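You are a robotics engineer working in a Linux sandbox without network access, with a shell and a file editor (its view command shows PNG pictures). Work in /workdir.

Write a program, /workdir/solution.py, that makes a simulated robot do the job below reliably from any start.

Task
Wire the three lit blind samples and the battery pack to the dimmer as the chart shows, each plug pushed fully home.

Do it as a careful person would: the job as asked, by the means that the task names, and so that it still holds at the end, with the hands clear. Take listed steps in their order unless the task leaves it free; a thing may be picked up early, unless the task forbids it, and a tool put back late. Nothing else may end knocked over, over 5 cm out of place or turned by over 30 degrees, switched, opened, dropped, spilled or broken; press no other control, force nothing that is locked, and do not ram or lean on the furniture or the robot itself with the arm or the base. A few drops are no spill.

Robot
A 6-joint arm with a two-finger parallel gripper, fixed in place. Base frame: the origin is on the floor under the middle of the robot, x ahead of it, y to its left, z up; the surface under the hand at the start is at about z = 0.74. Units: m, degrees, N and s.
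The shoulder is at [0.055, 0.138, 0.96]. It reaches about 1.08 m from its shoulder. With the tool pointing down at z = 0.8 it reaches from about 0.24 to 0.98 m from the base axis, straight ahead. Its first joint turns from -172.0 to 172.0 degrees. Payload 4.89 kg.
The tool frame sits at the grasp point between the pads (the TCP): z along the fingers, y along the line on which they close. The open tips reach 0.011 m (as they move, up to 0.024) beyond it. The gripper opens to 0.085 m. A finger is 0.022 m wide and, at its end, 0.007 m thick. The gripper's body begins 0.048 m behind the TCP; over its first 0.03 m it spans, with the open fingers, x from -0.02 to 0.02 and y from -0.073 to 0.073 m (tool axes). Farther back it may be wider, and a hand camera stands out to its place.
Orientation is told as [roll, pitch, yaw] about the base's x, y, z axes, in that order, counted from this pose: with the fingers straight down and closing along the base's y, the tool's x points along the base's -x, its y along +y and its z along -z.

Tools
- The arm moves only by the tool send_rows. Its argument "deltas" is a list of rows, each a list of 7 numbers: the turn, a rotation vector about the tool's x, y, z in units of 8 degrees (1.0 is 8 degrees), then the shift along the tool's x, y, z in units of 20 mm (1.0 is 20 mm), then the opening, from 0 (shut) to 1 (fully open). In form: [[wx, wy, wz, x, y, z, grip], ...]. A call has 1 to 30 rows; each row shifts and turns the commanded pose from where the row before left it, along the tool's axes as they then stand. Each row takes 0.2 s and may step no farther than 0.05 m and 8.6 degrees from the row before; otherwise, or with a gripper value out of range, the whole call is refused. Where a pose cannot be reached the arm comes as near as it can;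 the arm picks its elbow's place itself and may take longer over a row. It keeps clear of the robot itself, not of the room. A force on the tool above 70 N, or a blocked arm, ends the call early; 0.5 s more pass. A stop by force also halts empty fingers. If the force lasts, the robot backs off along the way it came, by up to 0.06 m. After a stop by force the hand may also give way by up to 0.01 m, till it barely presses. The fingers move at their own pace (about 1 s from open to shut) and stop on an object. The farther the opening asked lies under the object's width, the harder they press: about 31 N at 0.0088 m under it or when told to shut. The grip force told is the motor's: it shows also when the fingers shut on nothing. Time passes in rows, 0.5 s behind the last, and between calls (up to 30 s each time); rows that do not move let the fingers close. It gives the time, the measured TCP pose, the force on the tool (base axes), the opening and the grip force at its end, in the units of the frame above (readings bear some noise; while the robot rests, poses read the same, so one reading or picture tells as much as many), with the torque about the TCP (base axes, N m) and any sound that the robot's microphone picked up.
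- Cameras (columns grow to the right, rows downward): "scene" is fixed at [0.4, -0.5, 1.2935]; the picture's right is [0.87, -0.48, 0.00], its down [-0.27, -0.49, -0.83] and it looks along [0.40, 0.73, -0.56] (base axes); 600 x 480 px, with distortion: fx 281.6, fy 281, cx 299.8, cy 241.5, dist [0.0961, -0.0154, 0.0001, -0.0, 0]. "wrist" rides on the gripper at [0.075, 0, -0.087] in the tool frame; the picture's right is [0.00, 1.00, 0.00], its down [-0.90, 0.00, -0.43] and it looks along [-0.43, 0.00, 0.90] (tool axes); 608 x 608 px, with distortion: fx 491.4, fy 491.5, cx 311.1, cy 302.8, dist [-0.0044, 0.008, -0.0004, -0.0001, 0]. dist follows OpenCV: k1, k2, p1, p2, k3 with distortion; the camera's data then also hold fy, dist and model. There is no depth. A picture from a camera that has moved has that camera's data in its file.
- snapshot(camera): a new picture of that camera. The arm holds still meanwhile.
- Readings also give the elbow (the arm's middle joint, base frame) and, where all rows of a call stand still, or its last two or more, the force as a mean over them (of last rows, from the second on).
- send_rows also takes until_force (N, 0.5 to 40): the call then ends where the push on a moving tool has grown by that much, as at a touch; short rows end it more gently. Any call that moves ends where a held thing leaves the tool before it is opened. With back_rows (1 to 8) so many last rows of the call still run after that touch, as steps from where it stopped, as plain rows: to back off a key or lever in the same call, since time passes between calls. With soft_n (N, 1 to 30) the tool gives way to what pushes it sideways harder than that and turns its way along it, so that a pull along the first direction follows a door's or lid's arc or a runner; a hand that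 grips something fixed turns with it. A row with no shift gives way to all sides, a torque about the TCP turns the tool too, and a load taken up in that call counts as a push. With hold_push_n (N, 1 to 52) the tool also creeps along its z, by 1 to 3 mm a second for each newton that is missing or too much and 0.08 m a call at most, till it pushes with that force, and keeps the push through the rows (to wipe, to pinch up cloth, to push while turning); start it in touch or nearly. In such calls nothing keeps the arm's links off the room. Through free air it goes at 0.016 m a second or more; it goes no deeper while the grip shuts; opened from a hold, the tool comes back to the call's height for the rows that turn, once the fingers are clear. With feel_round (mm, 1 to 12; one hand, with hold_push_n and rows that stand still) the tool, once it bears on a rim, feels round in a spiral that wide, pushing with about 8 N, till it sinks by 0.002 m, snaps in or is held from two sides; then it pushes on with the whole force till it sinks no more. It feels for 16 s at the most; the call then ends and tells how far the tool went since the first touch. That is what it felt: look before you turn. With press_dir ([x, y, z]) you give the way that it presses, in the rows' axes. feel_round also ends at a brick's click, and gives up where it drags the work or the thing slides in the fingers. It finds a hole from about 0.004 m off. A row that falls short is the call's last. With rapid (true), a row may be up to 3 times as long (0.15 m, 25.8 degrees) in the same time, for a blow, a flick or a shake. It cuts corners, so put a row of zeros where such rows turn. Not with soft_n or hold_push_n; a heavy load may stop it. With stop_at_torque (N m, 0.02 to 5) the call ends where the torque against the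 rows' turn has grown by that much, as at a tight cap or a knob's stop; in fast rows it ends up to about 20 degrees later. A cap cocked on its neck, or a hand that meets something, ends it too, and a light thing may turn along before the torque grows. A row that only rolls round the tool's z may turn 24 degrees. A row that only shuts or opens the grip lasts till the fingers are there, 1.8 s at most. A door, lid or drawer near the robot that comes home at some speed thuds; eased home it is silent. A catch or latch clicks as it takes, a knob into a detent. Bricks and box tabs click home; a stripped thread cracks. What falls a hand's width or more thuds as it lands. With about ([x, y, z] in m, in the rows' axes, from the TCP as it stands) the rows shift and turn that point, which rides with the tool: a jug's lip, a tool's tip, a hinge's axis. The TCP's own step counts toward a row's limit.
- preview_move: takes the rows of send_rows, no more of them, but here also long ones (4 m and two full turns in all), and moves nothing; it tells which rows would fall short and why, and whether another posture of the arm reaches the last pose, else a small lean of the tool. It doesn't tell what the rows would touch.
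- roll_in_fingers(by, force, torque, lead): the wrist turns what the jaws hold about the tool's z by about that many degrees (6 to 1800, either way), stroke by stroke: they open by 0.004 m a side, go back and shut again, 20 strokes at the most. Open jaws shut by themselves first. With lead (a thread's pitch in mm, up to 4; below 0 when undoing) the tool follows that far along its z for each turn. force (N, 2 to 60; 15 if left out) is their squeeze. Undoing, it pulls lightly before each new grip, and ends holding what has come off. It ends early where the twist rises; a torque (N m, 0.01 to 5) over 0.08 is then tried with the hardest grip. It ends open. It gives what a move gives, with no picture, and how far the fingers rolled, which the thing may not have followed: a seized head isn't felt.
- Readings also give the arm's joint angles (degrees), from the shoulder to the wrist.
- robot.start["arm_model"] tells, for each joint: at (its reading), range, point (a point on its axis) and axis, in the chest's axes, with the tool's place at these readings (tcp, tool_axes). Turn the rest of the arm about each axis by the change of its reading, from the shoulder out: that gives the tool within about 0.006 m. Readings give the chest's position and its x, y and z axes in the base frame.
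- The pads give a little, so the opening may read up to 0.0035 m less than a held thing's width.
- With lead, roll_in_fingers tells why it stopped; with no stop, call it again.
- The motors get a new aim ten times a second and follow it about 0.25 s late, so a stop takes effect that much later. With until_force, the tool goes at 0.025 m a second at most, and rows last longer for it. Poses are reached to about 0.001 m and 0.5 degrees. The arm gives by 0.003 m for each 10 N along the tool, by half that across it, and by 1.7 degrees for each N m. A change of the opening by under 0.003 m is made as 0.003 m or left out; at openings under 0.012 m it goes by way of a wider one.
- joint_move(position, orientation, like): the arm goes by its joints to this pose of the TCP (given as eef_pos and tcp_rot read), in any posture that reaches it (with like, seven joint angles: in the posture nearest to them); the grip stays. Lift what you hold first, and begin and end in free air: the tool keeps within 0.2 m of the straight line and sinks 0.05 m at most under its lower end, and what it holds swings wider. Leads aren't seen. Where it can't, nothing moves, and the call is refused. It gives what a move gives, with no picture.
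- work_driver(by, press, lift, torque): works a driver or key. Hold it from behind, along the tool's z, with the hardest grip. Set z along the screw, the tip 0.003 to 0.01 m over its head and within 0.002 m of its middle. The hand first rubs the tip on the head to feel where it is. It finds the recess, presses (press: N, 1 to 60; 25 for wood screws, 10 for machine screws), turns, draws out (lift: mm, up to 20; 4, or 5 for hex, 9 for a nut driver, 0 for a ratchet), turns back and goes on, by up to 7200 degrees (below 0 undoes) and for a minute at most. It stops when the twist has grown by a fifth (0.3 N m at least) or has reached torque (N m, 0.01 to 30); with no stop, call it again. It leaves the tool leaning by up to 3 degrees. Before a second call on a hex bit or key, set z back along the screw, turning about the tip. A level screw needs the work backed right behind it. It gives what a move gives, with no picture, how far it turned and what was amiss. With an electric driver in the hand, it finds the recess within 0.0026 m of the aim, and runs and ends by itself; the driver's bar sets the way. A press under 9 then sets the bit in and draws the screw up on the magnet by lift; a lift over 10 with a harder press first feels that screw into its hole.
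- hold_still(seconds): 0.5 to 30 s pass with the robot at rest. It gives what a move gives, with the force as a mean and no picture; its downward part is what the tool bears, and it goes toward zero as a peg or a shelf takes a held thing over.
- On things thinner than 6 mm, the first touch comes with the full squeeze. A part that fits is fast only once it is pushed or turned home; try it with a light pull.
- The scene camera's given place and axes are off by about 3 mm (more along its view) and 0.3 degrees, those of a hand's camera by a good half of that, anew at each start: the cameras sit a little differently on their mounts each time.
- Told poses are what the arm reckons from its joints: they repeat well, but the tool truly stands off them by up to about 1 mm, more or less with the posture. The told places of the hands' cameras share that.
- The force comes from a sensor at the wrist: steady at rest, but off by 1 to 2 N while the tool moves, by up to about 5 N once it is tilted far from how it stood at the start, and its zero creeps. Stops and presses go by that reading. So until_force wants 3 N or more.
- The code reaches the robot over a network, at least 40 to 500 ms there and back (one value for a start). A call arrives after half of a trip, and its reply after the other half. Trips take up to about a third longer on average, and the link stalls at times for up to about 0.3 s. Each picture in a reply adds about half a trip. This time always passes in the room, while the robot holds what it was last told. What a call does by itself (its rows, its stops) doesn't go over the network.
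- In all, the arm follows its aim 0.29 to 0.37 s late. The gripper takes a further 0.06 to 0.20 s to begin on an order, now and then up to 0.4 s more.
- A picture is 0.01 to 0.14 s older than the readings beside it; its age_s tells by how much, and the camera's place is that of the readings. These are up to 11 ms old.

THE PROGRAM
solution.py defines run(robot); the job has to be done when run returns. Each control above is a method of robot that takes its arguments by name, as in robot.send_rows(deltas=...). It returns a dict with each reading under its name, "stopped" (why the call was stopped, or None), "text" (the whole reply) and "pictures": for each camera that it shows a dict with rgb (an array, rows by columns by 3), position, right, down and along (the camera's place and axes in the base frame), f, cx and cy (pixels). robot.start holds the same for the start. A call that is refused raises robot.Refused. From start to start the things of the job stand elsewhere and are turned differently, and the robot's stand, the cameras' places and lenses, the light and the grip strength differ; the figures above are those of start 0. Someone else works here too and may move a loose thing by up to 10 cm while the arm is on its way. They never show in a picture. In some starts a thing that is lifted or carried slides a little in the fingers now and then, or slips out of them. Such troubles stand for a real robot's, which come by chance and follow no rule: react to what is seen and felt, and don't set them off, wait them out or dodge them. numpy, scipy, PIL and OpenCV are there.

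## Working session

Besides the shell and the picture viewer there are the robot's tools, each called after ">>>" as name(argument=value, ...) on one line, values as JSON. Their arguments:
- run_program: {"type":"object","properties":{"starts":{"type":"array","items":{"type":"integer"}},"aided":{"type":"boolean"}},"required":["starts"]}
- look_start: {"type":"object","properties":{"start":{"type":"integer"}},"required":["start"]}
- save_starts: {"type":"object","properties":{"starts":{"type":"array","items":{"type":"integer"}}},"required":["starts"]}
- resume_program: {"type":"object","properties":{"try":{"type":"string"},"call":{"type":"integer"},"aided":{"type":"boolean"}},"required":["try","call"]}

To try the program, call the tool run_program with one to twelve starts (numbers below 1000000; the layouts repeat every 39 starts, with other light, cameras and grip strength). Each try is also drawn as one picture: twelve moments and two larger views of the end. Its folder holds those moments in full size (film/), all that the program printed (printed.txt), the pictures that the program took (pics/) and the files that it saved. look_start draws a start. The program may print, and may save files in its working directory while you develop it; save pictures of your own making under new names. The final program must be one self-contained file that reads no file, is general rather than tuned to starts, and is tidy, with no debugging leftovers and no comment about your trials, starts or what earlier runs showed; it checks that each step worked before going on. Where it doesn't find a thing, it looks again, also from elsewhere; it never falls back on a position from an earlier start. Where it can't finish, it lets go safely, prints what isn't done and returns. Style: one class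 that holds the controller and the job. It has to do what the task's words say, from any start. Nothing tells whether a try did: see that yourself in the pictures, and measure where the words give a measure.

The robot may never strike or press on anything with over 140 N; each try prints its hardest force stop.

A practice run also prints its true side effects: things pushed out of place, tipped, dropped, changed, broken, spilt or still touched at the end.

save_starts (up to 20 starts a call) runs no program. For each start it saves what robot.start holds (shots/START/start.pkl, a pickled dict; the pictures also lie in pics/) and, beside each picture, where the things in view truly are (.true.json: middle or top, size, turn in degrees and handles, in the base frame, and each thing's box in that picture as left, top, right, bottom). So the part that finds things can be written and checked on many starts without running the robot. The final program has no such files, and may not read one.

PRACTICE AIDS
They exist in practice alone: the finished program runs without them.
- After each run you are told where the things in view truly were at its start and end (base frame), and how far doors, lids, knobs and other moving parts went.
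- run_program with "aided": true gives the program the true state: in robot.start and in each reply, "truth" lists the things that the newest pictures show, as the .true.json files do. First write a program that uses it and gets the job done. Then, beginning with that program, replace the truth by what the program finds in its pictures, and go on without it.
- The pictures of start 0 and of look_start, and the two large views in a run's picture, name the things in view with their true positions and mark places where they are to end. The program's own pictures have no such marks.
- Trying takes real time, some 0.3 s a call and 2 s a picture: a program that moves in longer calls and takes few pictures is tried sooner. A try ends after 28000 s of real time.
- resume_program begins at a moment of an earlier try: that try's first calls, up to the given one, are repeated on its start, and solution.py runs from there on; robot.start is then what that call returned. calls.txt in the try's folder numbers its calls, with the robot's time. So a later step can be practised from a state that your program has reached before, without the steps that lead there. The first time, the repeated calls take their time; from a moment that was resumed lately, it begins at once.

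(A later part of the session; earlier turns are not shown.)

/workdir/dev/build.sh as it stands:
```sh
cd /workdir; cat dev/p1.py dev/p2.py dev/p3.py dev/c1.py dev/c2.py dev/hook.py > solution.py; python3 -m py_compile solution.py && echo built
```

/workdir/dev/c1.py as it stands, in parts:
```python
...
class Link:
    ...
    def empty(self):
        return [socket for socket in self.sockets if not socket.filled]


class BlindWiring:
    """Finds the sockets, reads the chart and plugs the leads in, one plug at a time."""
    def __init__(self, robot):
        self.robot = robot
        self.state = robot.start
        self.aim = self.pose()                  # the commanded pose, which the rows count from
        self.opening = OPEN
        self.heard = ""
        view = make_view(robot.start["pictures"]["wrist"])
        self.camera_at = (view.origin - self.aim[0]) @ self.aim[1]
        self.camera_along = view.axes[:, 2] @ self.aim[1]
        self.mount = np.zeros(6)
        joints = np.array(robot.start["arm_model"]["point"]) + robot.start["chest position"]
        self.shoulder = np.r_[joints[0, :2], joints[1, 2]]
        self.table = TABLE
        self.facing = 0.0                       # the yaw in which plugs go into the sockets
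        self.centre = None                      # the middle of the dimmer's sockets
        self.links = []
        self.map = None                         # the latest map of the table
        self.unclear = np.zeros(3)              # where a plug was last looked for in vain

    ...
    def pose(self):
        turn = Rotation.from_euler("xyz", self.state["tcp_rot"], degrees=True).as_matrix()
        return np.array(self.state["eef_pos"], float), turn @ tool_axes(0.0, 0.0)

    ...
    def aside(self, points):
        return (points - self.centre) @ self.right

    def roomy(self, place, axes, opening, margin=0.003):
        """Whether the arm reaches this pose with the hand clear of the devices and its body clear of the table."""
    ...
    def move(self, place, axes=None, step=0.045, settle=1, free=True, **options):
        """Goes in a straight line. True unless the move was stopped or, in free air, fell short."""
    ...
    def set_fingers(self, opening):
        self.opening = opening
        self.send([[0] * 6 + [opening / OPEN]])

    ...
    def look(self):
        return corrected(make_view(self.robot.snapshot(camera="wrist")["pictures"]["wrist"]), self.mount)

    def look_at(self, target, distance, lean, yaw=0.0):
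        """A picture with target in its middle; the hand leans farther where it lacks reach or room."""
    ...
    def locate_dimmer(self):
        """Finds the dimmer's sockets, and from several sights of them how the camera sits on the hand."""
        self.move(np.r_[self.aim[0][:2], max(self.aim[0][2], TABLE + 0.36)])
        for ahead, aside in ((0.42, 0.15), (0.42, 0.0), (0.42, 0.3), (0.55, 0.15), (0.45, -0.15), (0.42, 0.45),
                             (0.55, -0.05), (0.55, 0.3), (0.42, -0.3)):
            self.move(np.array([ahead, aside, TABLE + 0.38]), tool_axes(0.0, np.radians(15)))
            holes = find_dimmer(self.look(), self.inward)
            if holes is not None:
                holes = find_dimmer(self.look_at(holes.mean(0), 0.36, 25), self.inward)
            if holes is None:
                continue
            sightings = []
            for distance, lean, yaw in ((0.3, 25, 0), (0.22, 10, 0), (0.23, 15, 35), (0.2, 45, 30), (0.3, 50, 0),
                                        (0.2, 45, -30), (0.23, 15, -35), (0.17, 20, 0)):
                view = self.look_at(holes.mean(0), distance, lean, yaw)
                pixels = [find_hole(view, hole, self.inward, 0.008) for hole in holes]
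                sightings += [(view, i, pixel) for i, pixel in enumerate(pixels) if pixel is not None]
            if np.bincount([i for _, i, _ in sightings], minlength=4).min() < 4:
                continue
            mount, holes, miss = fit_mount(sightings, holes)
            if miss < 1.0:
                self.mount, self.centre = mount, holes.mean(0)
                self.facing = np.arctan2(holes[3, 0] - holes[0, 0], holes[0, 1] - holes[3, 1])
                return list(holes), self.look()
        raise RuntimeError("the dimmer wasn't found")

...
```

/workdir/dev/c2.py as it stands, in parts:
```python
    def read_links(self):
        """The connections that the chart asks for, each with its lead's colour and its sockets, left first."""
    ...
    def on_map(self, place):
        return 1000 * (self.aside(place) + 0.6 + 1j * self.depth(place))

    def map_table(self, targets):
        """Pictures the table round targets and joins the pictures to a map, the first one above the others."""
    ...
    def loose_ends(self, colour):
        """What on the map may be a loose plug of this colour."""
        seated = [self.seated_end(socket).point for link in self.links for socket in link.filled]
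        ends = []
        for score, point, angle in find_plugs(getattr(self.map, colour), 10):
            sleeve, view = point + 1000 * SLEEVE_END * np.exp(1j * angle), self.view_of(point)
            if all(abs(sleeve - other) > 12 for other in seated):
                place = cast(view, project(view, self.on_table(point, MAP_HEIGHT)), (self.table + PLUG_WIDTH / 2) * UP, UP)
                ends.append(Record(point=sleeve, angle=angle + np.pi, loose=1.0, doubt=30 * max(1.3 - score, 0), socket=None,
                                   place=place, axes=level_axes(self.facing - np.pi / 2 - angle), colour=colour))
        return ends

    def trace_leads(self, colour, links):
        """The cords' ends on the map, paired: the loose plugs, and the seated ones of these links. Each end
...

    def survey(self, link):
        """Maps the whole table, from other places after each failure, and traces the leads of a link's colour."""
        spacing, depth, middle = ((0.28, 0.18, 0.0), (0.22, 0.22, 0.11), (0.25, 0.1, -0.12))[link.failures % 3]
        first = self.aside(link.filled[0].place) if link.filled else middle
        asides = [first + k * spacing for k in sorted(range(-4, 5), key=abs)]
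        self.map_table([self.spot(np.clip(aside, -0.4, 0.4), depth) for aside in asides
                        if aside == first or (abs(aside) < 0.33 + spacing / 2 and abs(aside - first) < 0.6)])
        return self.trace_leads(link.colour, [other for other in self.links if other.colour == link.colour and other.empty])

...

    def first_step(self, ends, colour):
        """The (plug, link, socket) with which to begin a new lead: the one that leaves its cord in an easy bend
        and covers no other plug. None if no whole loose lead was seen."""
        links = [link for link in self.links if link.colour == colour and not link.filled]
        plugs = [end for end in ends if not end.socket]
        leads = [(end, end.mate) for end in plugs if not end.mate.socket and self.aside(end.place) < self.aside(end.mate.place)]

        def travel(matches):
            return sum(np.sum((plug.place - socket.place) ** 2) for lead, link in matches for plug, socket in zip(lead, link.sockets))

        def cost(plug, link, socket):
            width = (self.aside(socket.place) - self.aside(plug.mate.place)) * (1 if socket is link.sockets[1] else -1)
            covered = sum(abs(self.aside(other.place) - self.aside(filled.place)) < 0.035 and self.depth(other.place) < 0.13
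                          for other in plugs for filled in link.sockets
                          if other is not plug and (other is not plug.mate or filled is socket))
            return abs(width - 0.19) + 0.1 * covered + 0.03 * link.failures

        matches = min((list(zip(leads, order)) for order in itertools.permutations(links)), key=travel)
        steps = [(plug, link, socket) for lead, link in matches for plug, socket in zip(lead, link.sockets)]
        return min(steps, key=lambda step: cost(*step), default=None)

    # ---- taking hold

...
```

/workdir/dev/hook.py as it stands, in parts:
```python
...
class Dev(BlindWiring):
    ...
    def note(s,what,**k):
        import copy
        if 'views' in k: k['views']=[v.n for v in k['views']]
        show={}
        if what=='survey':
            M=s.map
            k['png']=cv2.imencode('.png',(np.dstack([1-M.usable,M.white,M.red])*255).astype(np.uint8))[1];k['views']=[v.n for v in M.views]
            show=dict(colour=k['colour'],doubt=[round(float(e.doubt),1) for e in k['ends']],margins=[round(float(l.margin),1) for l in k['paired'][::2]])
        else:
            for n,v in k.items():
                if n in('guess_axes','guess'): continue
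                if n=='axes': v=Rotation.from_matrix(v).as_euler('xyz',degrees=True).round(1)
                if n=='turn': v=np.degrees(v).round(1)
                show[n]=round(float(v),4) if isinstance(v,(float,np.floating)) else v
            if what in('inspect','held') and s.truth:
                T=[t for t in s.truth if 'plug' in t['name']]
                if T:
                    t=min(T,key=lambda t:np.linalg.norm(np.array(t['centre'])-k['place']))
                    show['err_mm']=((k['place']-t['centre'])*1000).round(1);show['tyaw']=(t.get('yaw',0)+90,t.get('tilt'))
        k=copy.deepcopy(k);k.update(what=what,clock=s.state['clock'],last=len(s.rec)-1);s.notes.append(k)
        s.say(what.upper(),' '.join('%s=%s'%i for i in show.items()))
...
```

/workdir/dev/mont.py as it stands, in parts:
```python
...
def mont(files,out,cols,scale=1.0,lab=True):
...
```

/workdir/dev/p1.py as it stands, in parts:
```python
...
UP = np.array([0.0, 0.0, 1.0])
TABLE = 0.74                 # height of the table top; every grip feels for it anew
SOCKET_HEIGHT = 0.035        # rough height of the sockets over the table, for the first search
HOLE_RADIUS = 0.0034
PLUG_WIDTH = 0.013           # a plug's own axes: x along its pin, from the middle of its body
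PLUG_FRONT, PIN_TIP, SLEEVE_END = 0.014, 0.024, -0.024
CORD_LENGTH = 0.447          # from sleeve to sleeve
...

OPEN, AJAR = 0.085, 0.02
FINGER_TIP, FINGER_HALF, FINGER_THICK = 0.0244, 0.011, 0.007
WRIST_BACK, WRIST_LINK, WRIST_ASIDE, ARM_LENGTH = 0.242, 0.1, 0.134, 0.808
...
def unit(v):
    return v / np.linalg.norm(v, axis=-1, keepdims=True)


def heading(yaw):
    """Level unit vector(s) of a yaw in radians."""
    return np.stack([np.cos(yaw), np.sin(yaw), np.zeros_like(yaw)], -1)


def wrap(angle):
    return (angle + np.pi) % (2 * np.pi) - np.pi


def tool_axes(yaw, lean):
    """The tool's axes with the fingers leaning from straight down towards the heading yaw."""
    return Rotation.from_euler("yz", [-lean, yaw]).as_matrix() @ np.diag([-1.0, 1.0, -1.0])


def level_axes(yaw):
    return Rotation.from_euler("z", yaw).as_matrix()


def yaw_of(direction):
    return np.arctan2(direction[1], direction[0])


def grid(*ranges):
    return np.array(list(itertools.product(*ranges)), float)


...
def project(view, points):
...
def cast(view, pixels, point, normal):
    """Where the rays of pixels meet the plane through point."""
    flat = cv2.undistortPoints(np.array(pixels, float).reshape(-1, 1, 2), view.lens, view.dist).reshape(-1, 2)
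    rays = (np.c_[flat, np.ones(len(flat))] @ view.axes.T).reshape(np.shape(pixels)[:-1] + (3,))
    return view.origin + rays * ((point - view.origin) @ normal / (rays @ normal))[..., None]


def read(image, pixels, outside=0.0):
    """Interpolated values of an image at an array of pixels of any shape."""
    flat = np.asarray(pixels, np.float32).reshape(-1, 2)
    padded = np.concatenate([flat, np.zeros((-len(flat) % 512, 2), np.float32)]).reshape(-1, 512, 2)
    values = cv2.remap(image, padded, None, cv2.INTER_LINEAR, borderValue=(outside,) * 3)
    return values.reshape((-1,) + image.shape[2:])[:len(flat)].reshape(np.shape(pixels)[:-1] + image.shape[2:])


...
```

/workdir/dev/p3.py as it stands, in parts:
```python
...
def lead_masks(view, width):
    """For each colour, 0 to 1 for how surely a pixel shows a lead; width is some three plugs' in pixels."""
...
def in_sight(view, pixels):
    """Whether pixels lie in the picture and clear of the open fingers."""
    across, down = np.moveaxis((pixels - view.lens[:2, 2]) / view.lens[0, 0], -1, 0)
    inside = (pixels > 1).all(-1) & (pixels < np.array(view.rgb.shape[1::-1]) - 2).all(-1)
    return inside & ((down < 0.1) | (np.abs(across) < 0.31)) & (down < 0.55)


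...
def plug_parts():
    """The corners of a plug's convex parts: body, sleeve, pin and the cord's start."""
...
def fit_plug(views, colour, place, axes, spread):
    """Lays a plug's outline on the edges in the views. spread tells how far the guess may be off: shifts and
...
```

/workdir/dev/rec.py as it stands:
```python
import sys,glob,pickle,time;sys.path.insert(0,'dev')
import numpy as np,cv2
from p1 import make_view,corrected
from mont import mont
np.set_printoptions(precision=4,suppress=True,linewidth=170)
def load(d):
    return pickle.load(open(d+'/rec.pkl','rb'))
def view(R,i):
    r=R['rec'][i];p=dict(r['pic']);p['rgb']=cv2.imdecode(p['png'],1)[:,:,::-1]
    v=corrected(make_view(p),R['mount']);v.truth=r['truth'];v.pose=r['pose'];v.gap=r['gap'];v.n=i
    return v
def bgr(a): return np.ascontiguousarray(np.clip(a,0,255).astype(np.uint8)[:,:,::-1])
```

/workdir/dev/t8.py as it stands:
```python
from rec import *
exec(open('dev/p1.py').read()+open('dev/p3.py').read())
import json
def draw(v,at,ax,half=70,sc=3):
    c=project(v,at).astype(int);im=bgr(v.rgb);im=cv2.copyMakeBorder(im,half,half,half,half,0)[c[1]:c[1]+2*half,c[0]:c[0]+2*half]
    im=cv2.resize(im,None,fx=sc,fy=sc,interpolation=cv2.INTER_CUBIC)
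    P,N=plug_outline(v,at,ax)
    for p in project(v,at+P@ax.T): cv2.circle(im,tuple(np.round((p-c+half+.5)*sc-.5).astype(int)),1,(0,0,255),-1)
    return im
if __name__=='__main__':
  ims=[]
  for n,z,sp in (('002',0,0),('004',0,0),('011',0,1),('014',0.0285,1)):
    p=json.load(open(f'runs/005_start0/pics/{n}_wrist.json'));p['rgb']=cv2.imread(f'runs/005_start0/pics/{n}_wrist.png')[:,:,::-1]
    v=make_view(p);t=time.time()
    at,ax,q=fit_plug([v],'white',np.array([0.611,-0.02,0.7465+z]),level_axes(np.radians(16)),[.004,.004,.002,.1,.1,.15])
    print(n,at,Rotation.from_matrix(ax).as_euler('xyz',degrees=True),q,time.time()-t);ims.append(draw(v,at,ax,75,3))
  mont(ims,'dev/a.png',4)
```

View /workdir/dev/a.png

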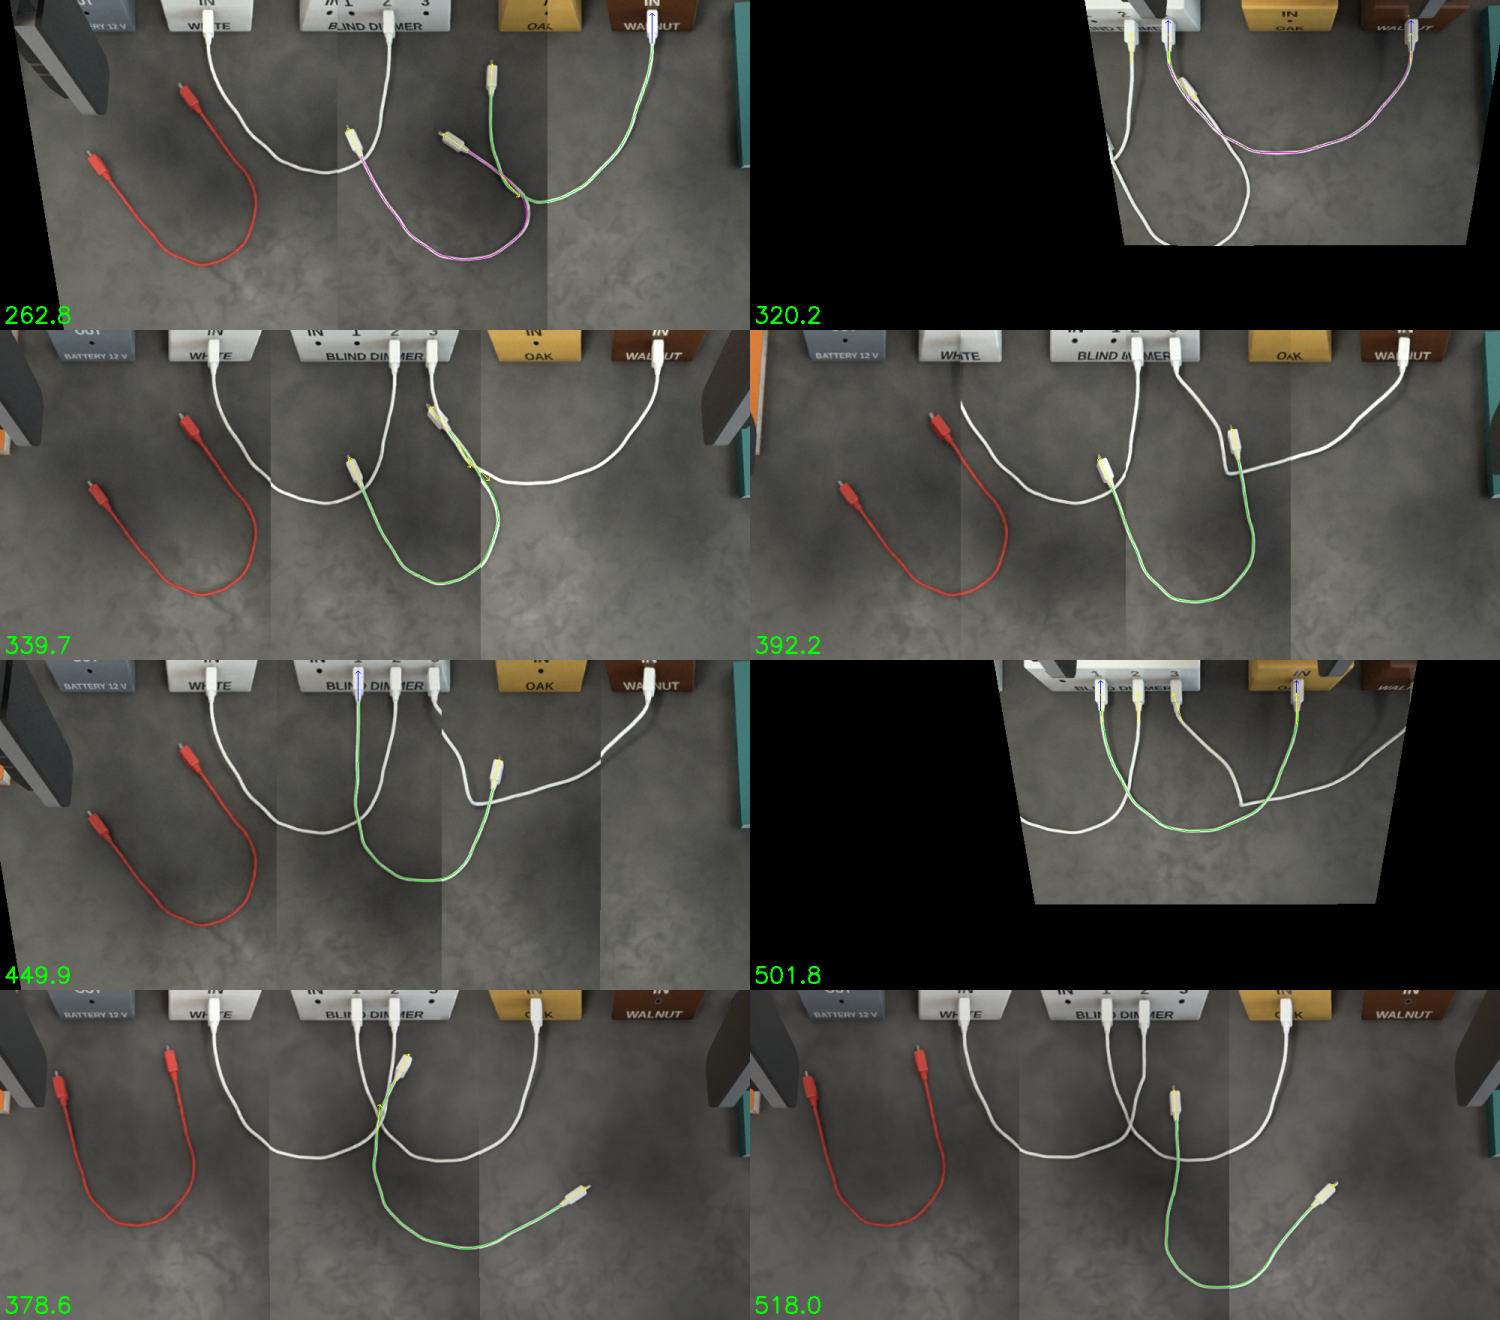

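```bash
cd /workdir; cat > dev/t11.py <<'E'
from t8 import *
def crowd(view,place,axes,centre):
    others=np.maximum(*lead_masks(view,90).values())
    for part in plug_parts():
        hull=cv2.convexHull(np.round(project(view,place+part@axes.T)).astype(np.int32))
        cv2.fillConvexPoly(others,hull,0);cv2.polylines(others,[hull],True,0,8)
    yaw=yaw_of(axes[:,0])
    pts=place+grid(np.arange(-19,27),np.arange(-19,20),(-2.5,))/1000@level_axes(yaw).T
    px=project(view,pts);ok=centre[0]-cast(view,px,0.74*UP,UP)[:,0]>0.003
    return int(np.sum((read(others,px)>0.6)&ok)),pts
ims=[]
for d in sorted(glob.glob('runs/00[89]*')):
    R=load(d);N=R['notes'];out=[]
    for i,n in enumerate(N):
        if n['what']=='inspect':
            V=[view(R,k) for k in n['views']];C=[crowd(v,n['place'],n['axes'],R['centre']) for v in V];a=[c[0] for c in C];out.append(a)
            if max(a)>3 and not (d.endswith('start5') and n['clock']>650):
                row=[]
                for v,(_,pts) in zip(V,C):
                    im=bgr(v.rgb);cv2.polylines(im,[cv2.convexHull(project(v,pts).astype(np.int32))],True,(0,255,0),1);row.append(im[190:420,210:410])
                im=np.hstack(row);cv2.putText(im,'%s %d %s'%(d[-7:],n['clock'],a),(3,16),0,.55,(0,255,255),2);ims.append(im)
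    print(d,out)
mont(ims,'dev/a.png',4,0.9)
E
python3 dev/t11.py
```

```text
runs/008_start0 [[0, 0], [0, 0], [0, 0], [0, 0], [0, 0], [234, 0], [227, 4], [229, 9], [0, 0], [0, 30]]
runs/009_start14 [[0, 0], [0, 0], [0, 0], [0, 0], [64, 108], [101, 92], [55, 147], [0, 0], [0, 0], [0, 0], [0, 0]]
runs/009_start15 [[0, 0], [0, 0], [0, 0], [0, 0], [17, 54], [27, 33], [74, 0], [0, 0], [0, 0]]
runs/009_start3 [[0, 0], [0, 0], [0, 0], [0, 0], [0, 0], [0, 102], [0, 0], [112, 117], [0, 0], [0, 0]]
runs/009_start5 [[0, 0], [0, 2], [0, 0], [0, 0], [112, 171], [0, 0], [84, 52], [0, 0], [121, 202], [103, 181], [101, 181], [95, 177], [95, 184], [98, 188]]
```

View /workdir/dev/a.png

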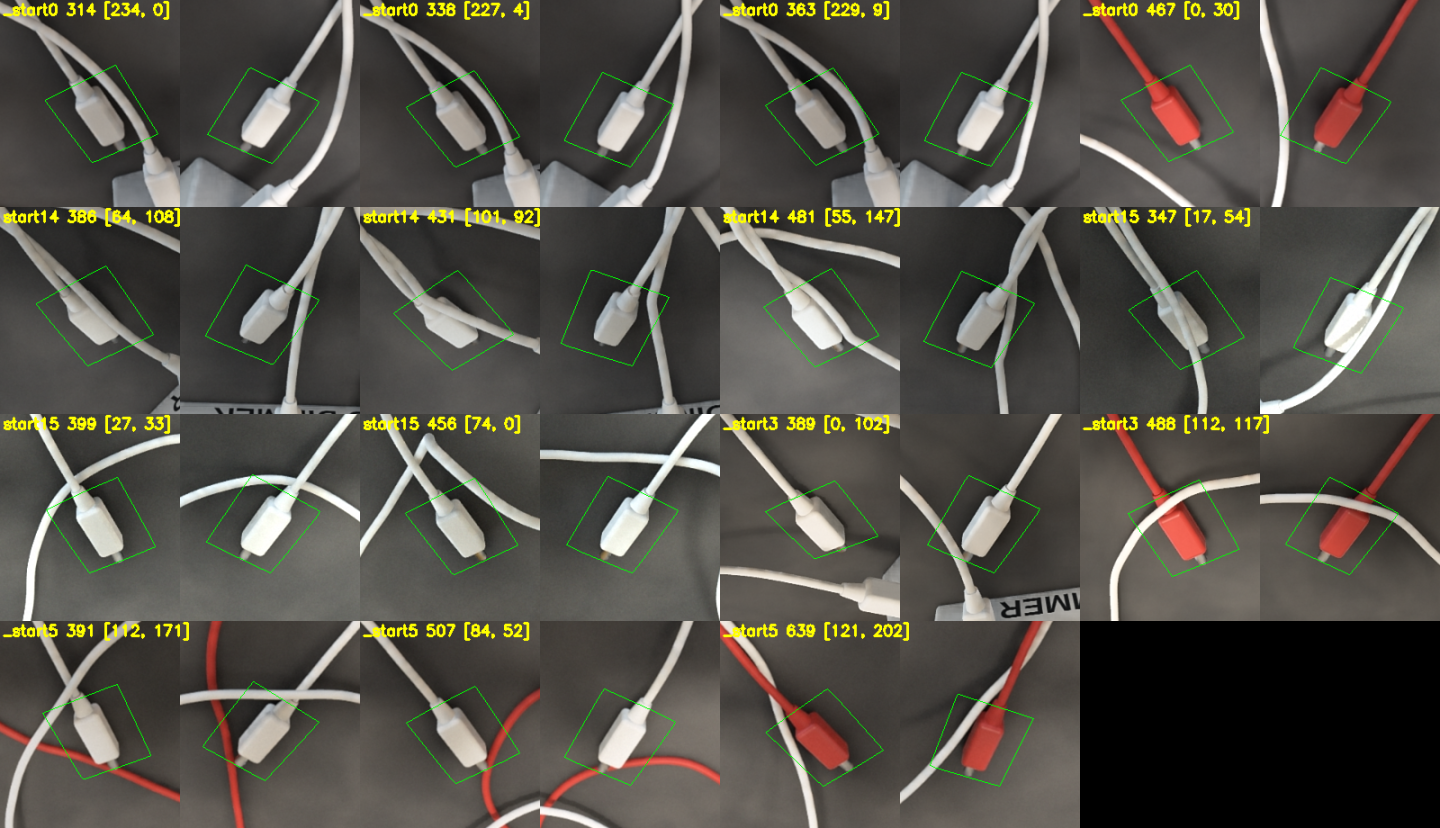

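```bash
cd /workdir; python3 - <<'E'
s=open('dev/c2.py').read()
head=s[:s.index("    # ---- taking hold")]
head=head.replace('''            if all(abs(sleeve - other) > 12 for other in seated):''','''            if not any(abs((point - other).real) < 10 and (point - other).imag < 18 or abs(sleeve - other) < 12 for other in seated):''')
a=head.index("    def survey(self, link):");b=head.index("    def first_step")
head=head[:a]+'''    def survey(self, link, socket, turn):
        """Maps the table, from other places at each turn, and traces the leads of a link's colour. The cord that
        hangs from the socket, if one is given, is kept within one picture."""
        spacing, depth, middle = ((0.28, 0.18, 0.0), (0.22, 0.22, 0.11), (0.25, 0.1, -0.12))[turn % 3]
        first = self.aside(socket.place) if socket else middle
        asides = [first + k * spacing for k in sorted(range(-4, 5), key=abs)]
        self.map_table([self.spot(np.clip(aside, -0.4, 0.4), depth) for aside in asides
                        if aside == first or (abs(aside) < 0.33 + spacing / 2 and abs(aside - first) < 0.6)])
        return self.trace_leads(link.colour, [other for other in self.links
                                              if other is link or (other.colour == link.colour and other.empty)])

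    def loose_mate(self, link, socket, turn):
        """The loose plug at the other end of the cord that hangs from a socket, or None."""
        return next((end.mate for end in self.survey(link, socket, turn)
                     if end.socket is socket and not end.mate.socket and end.margin > 4), None)

    def crossed(self, link):
        """Whether a link's two plugs turn out to belong to different leads."""
        self.map_table([self.spot(np.mean([self.aside(socket.place) for socket in link.sockets]), 0.06)])
        if any(end.socket and end.mate.socket for end in self.trace_leads(link.colour, [link])):
            return False
        return all(self.loose_mate(link, socket, 0) for socket in link.sockets)

'''+head[b:]
a=head.index("        def cost(plug, link, socket):");b=head.index("        matches = min(")
head=head[:a]+'''        def cost(plug, link, socket):
            left, right = (self.on_map(end.place) for end in link.sockets)
            around = np.linspace(0, np.pi, 40)
            arc = (left + right) / 2 + (right - left) / 2 * np.cos(around) + 1j * (20 + 160 * np.sin(around))
            covered = sum(np.abs(arc - self.on_map(other.place)).min() < 35 for other in plugs
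                          if other is not plug and other is not plug.mate)
            covered += abs(self.on_map(plug.mate.place) - self.on_map(socket.place) - 60j) < 45
            width = (self.aside(socket.place) - self.aside(plug.mate.place)) * (1 if socket is link.sockets[1] else -1)
            return abs(width - 0.19) + 0.1 * covered + 0.03 * link.failures

'''+head[b:]
open('dev/c2.py','w').write(head)
s=open('dev/p3.py').read()
s+='''
def crowding(view, place, axes):
    """How much of other leads a view shows round a plug, as pixels and their weights in square millimetres.
    What touches the outline of its body may lie across it, and counts many times."""
    def filled(points, border):
        hull = cv2.convexHull(np.round(project(view, place + points @ axes.T)).astype(np.int32))
        area = cv2.fillConvexPoly(np.zeros(view.leads.shape, np.uint8), hull, 1)
        return cv2.polylines(area, [hull], True, 1, max(int(2 * border * scale), 1))

    scale, parts = view.lens[0, 0] / np.linalg.norm(place - view.origin) / 1000, plug_parts()
    weights = filled(grid((-0.019, 0.021), (-0.019, 0.019), (-0.0025,)), 0) + 20 * filled(parts[0][parts[0][:, 0] > 0], 4)
    rows, cols = np.nonzero((view.leads > 0.6) & (weights > 0) & (sum(filled(part, 1.8) for part in parts) == 0))
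    return np.c_[cols, rows], weights[rows, cols] / scale ** 2

'''
open('dev/p3.py','w').write(s)
E
cat > dev/c3.py <<'E'
    # ---- holding and carrying

    def grip(self, place, axes, widths):
        """Lowers the fingers to this pose, or to the table, and shuts them. True if they hold something as thick
        as widths allow; otherwise they let go again."""
        self.opening, down = AJAR, axes[:, 2]
        near_table = (place + FINGER_TIP * down)[2] - FINGER_HALF * abs(axes[2, 0]) < self.table + 0.002
        deepest = place + 0.003 * near_table * down
        self.move(place - 0.06 * down, axes)
        if self.move(place - 0.005 * down, step=0.005, settle=0, free=False, until_force=5):
            self.move(deepest, step=0.002, free=False, until_force=4)
        short = (place - self.pose()[0]) @ down
        self.note("touch", short=short)
        if short < 0.002:
            self.move(place - (short + 0.001) * near_table * down, axes, free=False)
            self.set_fingers(0.0)
            if widths[0] < self.state["finger_gap"] < widths[1]:
                return True
        self.let_go()
        return False

    def let_go(self):
        self.set_fingers(AJAR)
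        place, axes = self.aim
        self.move(place - 0.06 * axes[:, 2] - 0.01 * self.inward)

    def holding(self):
        return self.opening == 0 and self.state["finger_gap"] > 0.0015

    def carry(self, place, axes=None):
        """Moves what is held, gently enough to feel a cord that catches. True if it got there."""
        return self.move(place, axes, step=0.02, until_force=4.5) and self.holding()

    def lift(self, back):
        """Draws what is held out from under other cords and away from the devices, and raises it."""
        place, axes = self.aim
        drawn = place + 0.025 * (back - max(back @ self.inward, 0) * self.inward) + 0.008 * UP
        clear = drawn - max(0.07 - self.depth(drawn + FINGER_TIP * axes[:, 2]), 0) * self.inward
        return self.carry(drawn) and self.carry(np.r_[clear[:2], self.table + FINGER_TIP + CARRY_HEIGHT])

    def lay_down(self, spot=None, axes=None):
        """Lowers what is held to the table and lets go: with the fingers' tips at spot, or else where it is."""
        if spot is not None and self.holding():
            self.carry(spot - FINGER_TIP * axes[:, 2] + CARRY_HEIGHT * UP, axes)
        if self.holding():
            place, axes = self.aim
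            height = self.table + 0.002 + FINGER_HALF * abs(axes[2, 0]) - FINGER_TIP * axes[2, 2]
            self.move(np.r_[place[:2], height], step=0.005, free=False, until_force=4)
        self.let_go()

    # ---- loose plugs

    def inspect(self, plug):
        """Measures a loose plug from two close sights, and returns them. None if it isn't where it was seen."""
        yaw = np.clip(np.degrees(wrap(yaw_of(plug.axes[:, 0]) - self.facing)), -40, 40)
        views = [self.look_at(plug.place - 0.01 * plug.axes[:, 0], 0.21, 8, yaw + turn) for turn in (-30, 30)]
        place, axes, share = fit_plug(views, plug.colour, plug.place, plug.axes, [0.004, 0.004, 0.003, 0.15, 0.12, 0.15])
        self.note("inspect", place=place, axes=axes, share=share, guess=plug.place, views=views)
        if share < 0.55 or np.linalg.norm(place - plug.place) > 0.015:
            return None
        plug.place, plug.axes = place, axes
        for view in views:
            view.leads = np.maximum(*lead_masks(view, 90).values())
        return views

    def crowded(self, plug, views):
        """Whether another lead is in the way of fingers that reach for a plug's body."""
        areas = []
        for view in views:
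            pixels, weights = crowding(view, plug.place, plug.axes)
            areas.append(weights[self.depth(cast(view, pixels, self.table * UP, UP)) > 0.003].sum() if len(pixels) else 0)
        overhung = self.depth(plug.place) < 0.06 and any(abs(self.aside(socket.place) - self.aside(plug.place)) < 0.033
                                                         for link in self.links for socket in link.filled)
        self.note("crowd", areas=np.round(areas), overhung=overhung)
        return overhung or min(areas) > 35 or max(areas) > 150

    def seated_grip(self, socket, lean):
        """The tool's pose with the fingers' tips at the middle of a plug that is home in the socket."""
        axes = tool_axes(self.facing, lean)
        return socket.place - PLUG_FRONT * self.inward - FINGER_TIP * axes[:, 2], axes

    def leans(self, socket):
        return [lean for lean in np.radians((25, 28, 31, 34, 37, 40)) if self.roomy(*self.seated_grip(socket, lean), AJAR, 0.0)]

    def body_grip(self, plug, socket):
        """The tool's pose for holding a plug's body so that it can be put in the socket, or None."""
        yaw, pitch = yaw_of(plug.axes[:, 0]), np.arcsin(plug.axes[2, 0])
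        if abs(wrap(yaw - yaw_of(plug.place))) < np.radians(115) and abs(pitch) < np.radians(25):
            for lean in self.leans(socket):
                axes, lowest = tool_axes(yaw, lean + pitch), self.table + 0.001 + FINGER_HALF * np.sin(lean + pitch)
                place = np.r_[plug.place[:2], max(plug.place[2] - 0.001, lowest)] - FINGER_TIP * axes[:, 2]
                if self.roomy(place, axes, AJAR):
                    return place, axes
        return None

    def free_spot(self, plug, behind):
        """Finds a clear place for a plug. Returns where a point of its lead, behind metres from its middle, then lies."""
        clutter = ((np.maximum(self.map.white, self.map.red) > 0.4) | (self.map.usable < 0.5)).astype(np.uint8)
        own = self.on_map(np.r_[[plug.place + PIN_TIP * plug.axes[:, 0]], plug.cord[:40]])
        own = np.c_[own.real, own.imag].astype(np.int32)
        cv2.polylines(clutter, [own[:2]], False, 0, 20)
        cv2.polylines(clutter, [own], False, 0, 8)
        room = ndimage.distance_transform_edt(clutter == 0).astype(np.float32) / 1000
        spots = self.spot(*grid(np.arange(-0.4, 0.401, 0.005), np.arange(0.08, 0.26, 0.005)).T)
        points = self.on_map(spots)[:, None] + 1j * np.array([-15, 0, 15, 30])
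        cost = 0.1 * np.abs(np.linalg.norm(spots - plug.place, axis=1) - 0.05) + 0.2 * np.maximum(self.depth(plug.place - spots + self.centre), 0)
        cost -= np.minimum(read(room, np.stack([points.real, points.imag], -1)).min(1), 0.04)
        spots = spots - behind * self.inward
        apart = np.linalg.norm(spots - plug.cord[-1], axis=1)
        cost += (1 if plug.mate.socket else 0.1) * np.maximum(apart - 0.78 * (CORD_LENGTH - behind), 0)
        cost += 0.3 * np.maximum(0.12 - apart, 0) + np.maximum(self.depth(spots) - 0.38, 0)
        return spots[cost.argmin()]

    def company(self, cord):
        """For each point of a cord, the area in square millimetres of other cords and plugs near it."""
        forward = unit(np.gradient(ndimage.gaussian_filter1d(cord, 2, axis=0), axis=0))
        along, across = grid(np.arange(-22, 23, 2), np.arange(-22, 23)).T / 1000
        points = cord[:, None] + along[:, None] * forward[:, None] + across[:, None] * np.cross(forward, UP)[:, None]
        excess = []
        for view in self.map.views:
            pixels = project(view, points)
            area = np.where(in_sight(view, pixels).all(1), 2 * read(view.leads, pixels).sum(1), np.nan)
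            excess.append(area)
        excess = np.fmax.reduce(excess)
        return np.nan_to_num(np.maximum(excess - np.nanmin(np.r_[ndimage.maximum_filter1d(np.nan_to_num(excess, nan=400), 5), 400]), 0), nan=400)

    def draw_clear(self, plug):
        """Takes a plug that can't be gripped by its cord, where that lies alone, and lays it in a clear place."""
        grips, company = [], self.company(plug.cord)
        for k in range(7, min(60, len(plug.cord) - 3)):
            forward = yaw_of(plug.cord[k - 3] - plug.cord[k + 3])
            flip = np.pi * (abs(wrap(forward - yaw_of(plug.cord[k]))) > np.radians(110))
            for lean in np.radians((0, 5, 10)):
                axes = tool_axes(forward + flip, lean)
                place = np.r_[plug.cord[k, :2], self.table + 0.001 + FINGER_HALF * np.sin(lean)] - FINGER_TIP * axes[:, 2]
                if self.roomy(place, axes, AJAR) and self.roomy(place - 0.06 * axes[:, 2], axes, AJAR):
                    grips.append((3 * max(company[k] - 30, 0) + 2 * k + 200 * lean, k, forward, flip, lean, place))
                    break
        if grips:
            cost, k, forward, flip, lean, place = min(grips, key=lambda grip: grip[0])
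            spot = self.free_spot(plug, np.linalg.norm(np.diff(plug.cord[:k + 1], axis=0), axis=1).sum() - SLEEVE_END)
            self.note("draw", cost=cost, k=k, at=place, spot=spot, flip=flip, lean=lean, company=company[:60:3].astype(int))
            turn = np.clip(wrap(self.facing - forward), *np.radians((-100, 100) if flip else (-180, 180)))
            if self.grip(place, tool_axes(forward + flip, lean), (0.0015, 0.0065)):
                self.lay_down(spot if self.lift(-heading(forward)) else None, tool_axes(forward + flip + turn, lean))

    # ---- plugging in

    def seat_pose(self, socket, held):
        """The tool's pose with a plug home in the socket; held is the plug's place and axes in the tool's."""
        axes = level_axes(self.facing) @ held[1].T
        return socket.place - PLUG_FRONT * self.inward - axes @ held[0], axes

    def check_hold(self, colour, held):
        """Looks how the plug sits between the fingers. Returns that, or None if it has slid too far to be pushed in."""
        place, axes = self.pose()
        at, turned = place + axes @ held[0], axes @ held[1]
        view = self.look()
        seen_at, seen_axes, share = fit_plug([view], colour, at, turned, [0.003, 0.001, 0.003, 0.02, 0.15, 0.02])
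        self.note("held", place=seen_at, axes=seen_axes, share=share, guess=at, guess_axes=turned, views=[view])
        ahead, _, higher = (seen_at - at) @ turned
        pitch = np.arcsin(seen_axes[:, 0] @ turned[:, 2])
        self.note("slip", ahead=ahead, higher=higher, pitch=np.degrees(pitch))
        if share < 0.45 or ahead < -0.002 or abs(pitch) > np.radians(12):
            return None
        if ahead < 0.0035 and abs(higher + PIN_TIP * pitch) < 0.0013 and abs(pitch) < np.radians(4):
            return held
        return held[0] + held[1] @ [ahead, 0, higher], held[1] @ Rotation.from_euler("y", -pitch).as_matrix()

    def push(self, seat, axes):
        """Pushes a held plug towards its seat in short steps, giving way sideways, till it bears firmly. Returns
        how far short of the seat the tool then is, and whether the plug snapped in."""
        rest, line, push, self.heard = self.force(), seat, 0.0, ""
        goal = (self.pose()[0] - seat) @ self.inward + 0.004
        for _ in range(14):
            goal += np.clip(GIVE * (PUSH + 3 - push), 0.001, 0.005)
            self.move(line + goal * self.inward, axes, step=0.002, settle=0, free=False)
            force = self.force() - rest
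            push, short = -force @ self.inward, (seat - self.pose()[0]) @ self.inward
            line = line + GIVE / 2 * (force + push * self.inward)
            self.note("push", short=short, force=force, heard=self.heard)
            stiff = 0.001 < short < 0.007 and "snap" not in self.heard
            if push > PUSH + 12 * stiff or short < -0.003:
                break
        self.move(line - (short - 0.0005) * self.inward, axes, settle=0, free=False)
        return short, "snap" in self.heard

    def plug_in(self, plug, socket):
        """Takes a loose plug to a socket and pushes it home, or leaves it where the next try will be easier."""
        retry, self.missed = np.linalg.norm(plug.place - self.missed) < 0.012, plug.place
        views = None if retry else self.inspect(plug)
        grip = views and not self.crowded(plug, views) and self.body_grip(plug, socket)
        if not grip:
            if retry or views:
                self.missed = np.zeros(3)
                self.draw_clear(plug)
            return False
        if not self.grip(*grip, (PLUG_WIDTH - 0.0015, PLUG_WIDTH + 0.0015)):
            return False
        self.missed, (place, axes) = np.zeros(3), self.pose()
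        along = unit(plug.axes[:, 0] @ axes * [1, 0, 1])
        held = (plug.place - place) @ axes * [1, 0, 1], np.c_[along, [0, 1, 0], np.cross(along, [0, 1, 0])]
        seat, level = self.seat_pose(socket, held)
        hover = seat - 0.11 * self.inward
        if not (self.lift(-plug.axes[:, 0]) and self.carry(hover + 0.025 * UP, level) and self.carry(hover)):
            self.lay_down()
            return False
        held = self.check_hold(plug.colour, held)
        if held and self.roomy(*self.seat_pose(socket, held), 0.0, -0.005):
            seat, axes = self.seat_pose(socket, held)
            if self.carry(seat - 0.015 * self.inward, axes) and self.push(seat, axes)[1]:
                self.let_go()
                return True
            self.move(seat - 0.07 * self.inward)
        self.lay_down(self.free_spot(plug, 0.0), level)
        return False

    # ---- seated plugs

    def standing_out(self, link, socket):
        """How far the plug in a socket stands out from home, by two close sights; None if they don't show it."""
        home = socket.place - PLUG_FRONT * self.inward
        self.opening = OPEN
        views = [self.look_at(home, 0.24, 8, yaw) for yaw in (-35, 35)]
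        place, axes, share = fit_plug(views, link.colour, home, level_axes(self.facing), [0.004, 0.001, 0.001, 0.1, 0.03, 0.04])
        self.note("seated", place=place, axes=axes, share=share, out=(home - place) @ self.inward, views=views)
        return (home - place) @ self.inward if share > 0.6 else None

    def grip_seated(self, socket, out):
        seat, axes = self.seated_grip(socket, (self.leans(socket) or [np.radians(40)])[0])
        return self.grip(seat - out * self.inward, axes, (PLUG_WIDTH - 0.0015, PLUG_WIDTH + 0.0015)) and (seat, axes)

    def make_sure(self, link, socket):
        """Looks whether the plug in a socket is still fully home, and presses it again if in doubt."""
        out = self.standing_out(link, socket)
        if out is None or out > 0.0008:
            grip = self.grip_seated(socket, 0.003 if out is None else out)
            socket.filled = bool(grip) or out is not None
            if grip:
                self.push(*grip)
                self.let_go()

    def unplug(self, socket):
        grip = self.grip_seated(socket, 0.0)
        if grip:
            self.move(grip[0] - 0.03 * self.inward, step=0.003, free=False)
            socket.filled = not self.carry(grip[0] - 0.11 * self.inward)
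            self.lay_down()

    # ---- the job

    def advance(self, link):
        """Tries to seat one more plug, of this link or of another that is easier to begin."""
        if link.filled:
            plug, socket = self.loose_mate(link, link.filled[0], link.failures), link.empty[0]
            if plug is None and link.failures % 3 == 2:
                self.make_sure(link, link.filled[0])
        else:
            plug, link, socket = self.first_step(self.survey(link, None, link.failures), link.colour) or (None, link, None)
        if plug:
            self.note("step", plug=plug.place, socket=socket.place)
            socket.filled = self.plug_in(plug, socket)
            if not link.empty and self.crossed(link):
                self.unplug(socket)
        link.failures += not (plug and socket.filled)

    def wire(self):
        """The samples first and the battery last, and each lead finished before the next is begun."""
        self.links = self.read_links()
        for _ in range(3):
            while todo := [link for link in self.links if link.empty and link.failures < TRIES]:
                self.advance(min(todo, key=lambda link: (not link.filled, link.colour == "red")))
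            seated = [(link, socket) for link in self.links for socket in link.filled]
            for link, socket in sorted(seated, key=lambda pair: self.aside(pair[1].place)):
                self.make_sure(link, socket)
            if all(socket.filled for _, socket in seated):
                break

    def run(self):
        try:
            self.wire()
        except (RuntimeError, self.robot.Refused) as error:
            print("Not finished:", error)
        if self.opening == 0:
            self.lay_down()
        if self.centre is not None:
            self.move(self.spot(0.0, 0.3, 0.3), tool_axes(self.facing, 0.0))
        for link in self.links:
            for socket in link.empty:
                print("Not done: no %s plug is in the socket at" % link.colour, np.round(socket.place, 3))

E
python3 - <<'E'
s=open('dev/c1.py').read()
s=s.replace("        self.unclear = np.zeros(3)              # where a plug was last looked for in vain","        self.missed = np.zeros(3)               # where a plug was last reached for in vain")
s=s.replace("                self.facing = np.arctan2(holes[3, 0]","                self.table = self.centre[2] - SOCKET_HEIGHT\n                self.facing = np.arctan2(holes[3, 0]")
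open('dev/c1.py','w').write(s)
s=open('dev/p1.py').read()
s=s.replace('''
OPEN, AJAR =''','''
TRIES = 10                   # failures after which a link is given up
CARRY_HEIGHT = 0.06
PUSH, GIVE = 23.0, 0.00025   # the force that shows a plug to be at its stop; the arm's give in metres per newton
OPEN, AJAR =''').replace("# rough height of the sockets over the table, for the first search","# over the table").replace("# height of the table top; every grip feels for it anew","# rough height of the table top, for the first search")
open('dev/p1.py','w').write(s)
s=open('dev/hook.py').read()
s=s.replace("('inspect','held')","('inspect','held','seated')")
open('dev/hook.py','w').write(s)
E
sed -i 's#dev/c2.py#dev/c2.py dev/c3.py#' dev/build.sh; sh dev/build.sh
cat > dev/t12.py <<'E'
from rec import *
import importlib.util
sp=importlib.util.spec_from_file_location('sol','solution.py');S=importlib.util.module_from_spec(sp);sp.loader.exec_module(S)
def ctl(R):
    c=S.BlindWiring.__new__(S.BlindWiring);c.centre=R['centre'];c.facing=R['facing'];c.table=R['table'];c.links=[];c.out=[];c.note=lambda w,**k:c.out.append(k);return c
if __name__=='__main__':
  for d in sorted(glob.glob('runs/009*')):
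    R=load(d);N=R['notes'];c=ctl(R);out=[]
    for i,n in enumerate(N):
        if n['what']=='survey': sv=n
        if n['what']=='inspect':
            V=[view(R,k) for k in n['views']]
            for v in V: v.leads=np.maximum(*S.lead_masks(v,90).values())
            r=c.crowded(S.Record(place=n['place'],axes=n['axes']),V)
            if c.out[-1]['areas'].max()>0: print(d[-7:],n['clock'],c.out[-1]['areas'],r)
            if r and n['clock']<700:
                e=min((e for e in sv['paired'] if not e.socket),key=lambda e:np.linalg.norm(e.place-n['place']))
                V=[view(R,k) for k in sv['views']]
                for v in V: v.leads=np.maximum(*S.lead_masks(v,40).values())
                c.map=S.Record(views=V);print('     ',c.company(e.cord)[:60:3].astype(int))
E
python3 dev/t12.py
```

```text
built
start14 386.8 [247.  69.] True
      [364 235 274 294 381 376 340 282 186  64  17  16  12  12  12  11   7   6   5   0]
start14 431.1 [305.  61.] True
      [412 277 323 384 391 340 287 237 155 100  10   9   9   9  10  11  10   8   8   4]
start14 481.3 [208. 109.] True
      [441 378 335 373 270 182  86   0   2   1   6   3   4   4   6   5   1 400 400 400]
start15 347.5 [181. 218.] True
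      [307 206 400 400 400 400 400 197 158  88  26  21  16  11  12  13  14  11   9   6]
start15 399.2 [21. 27.] False
start15 456.9 [52.  0.] False
_start3 389.7 [  0. 268.] True
      [218  74  11  10  50 123 220 225 155  95   4   5   1   0   0   0   2   3  65 276]
_start3 488.9 [ 98. 102.] True
      [392 203  43  42  41  40  38  34  33  31  27  24  10   5   0   0   0   1   4   6]
_start5 170.4 [0. 1.] False
_start5 391.6 [297. 300.] True
      [475 341 214 139  41  41  69 231 232 233 191  36  32  30  30   5   3   0   0   1]
_start5 507.9 [390.  88.] True
      [195  66  10   8   4   3   3   1   5   5   5   2   0   0   7  11  15  15  18  19]
_start5 639.1 [ 89. 172.] True
      [400 400 131 151 163 126 149 179 151 135  57   0   0   4   8   9   5   5   6  14]
_start5 683.4 [ 79. 138.] True
      [432 261 114 145 161 137 139 172 156 146  98  43   1   5  11   9   0   0   1   0]
_start5 727.9 [ 77. 143.] True
_start5 770.3 [ 74. 134.] True
_start5 813.5 [ 73. 137.] True
_start5 861.6 [ 73. 141.] True
```

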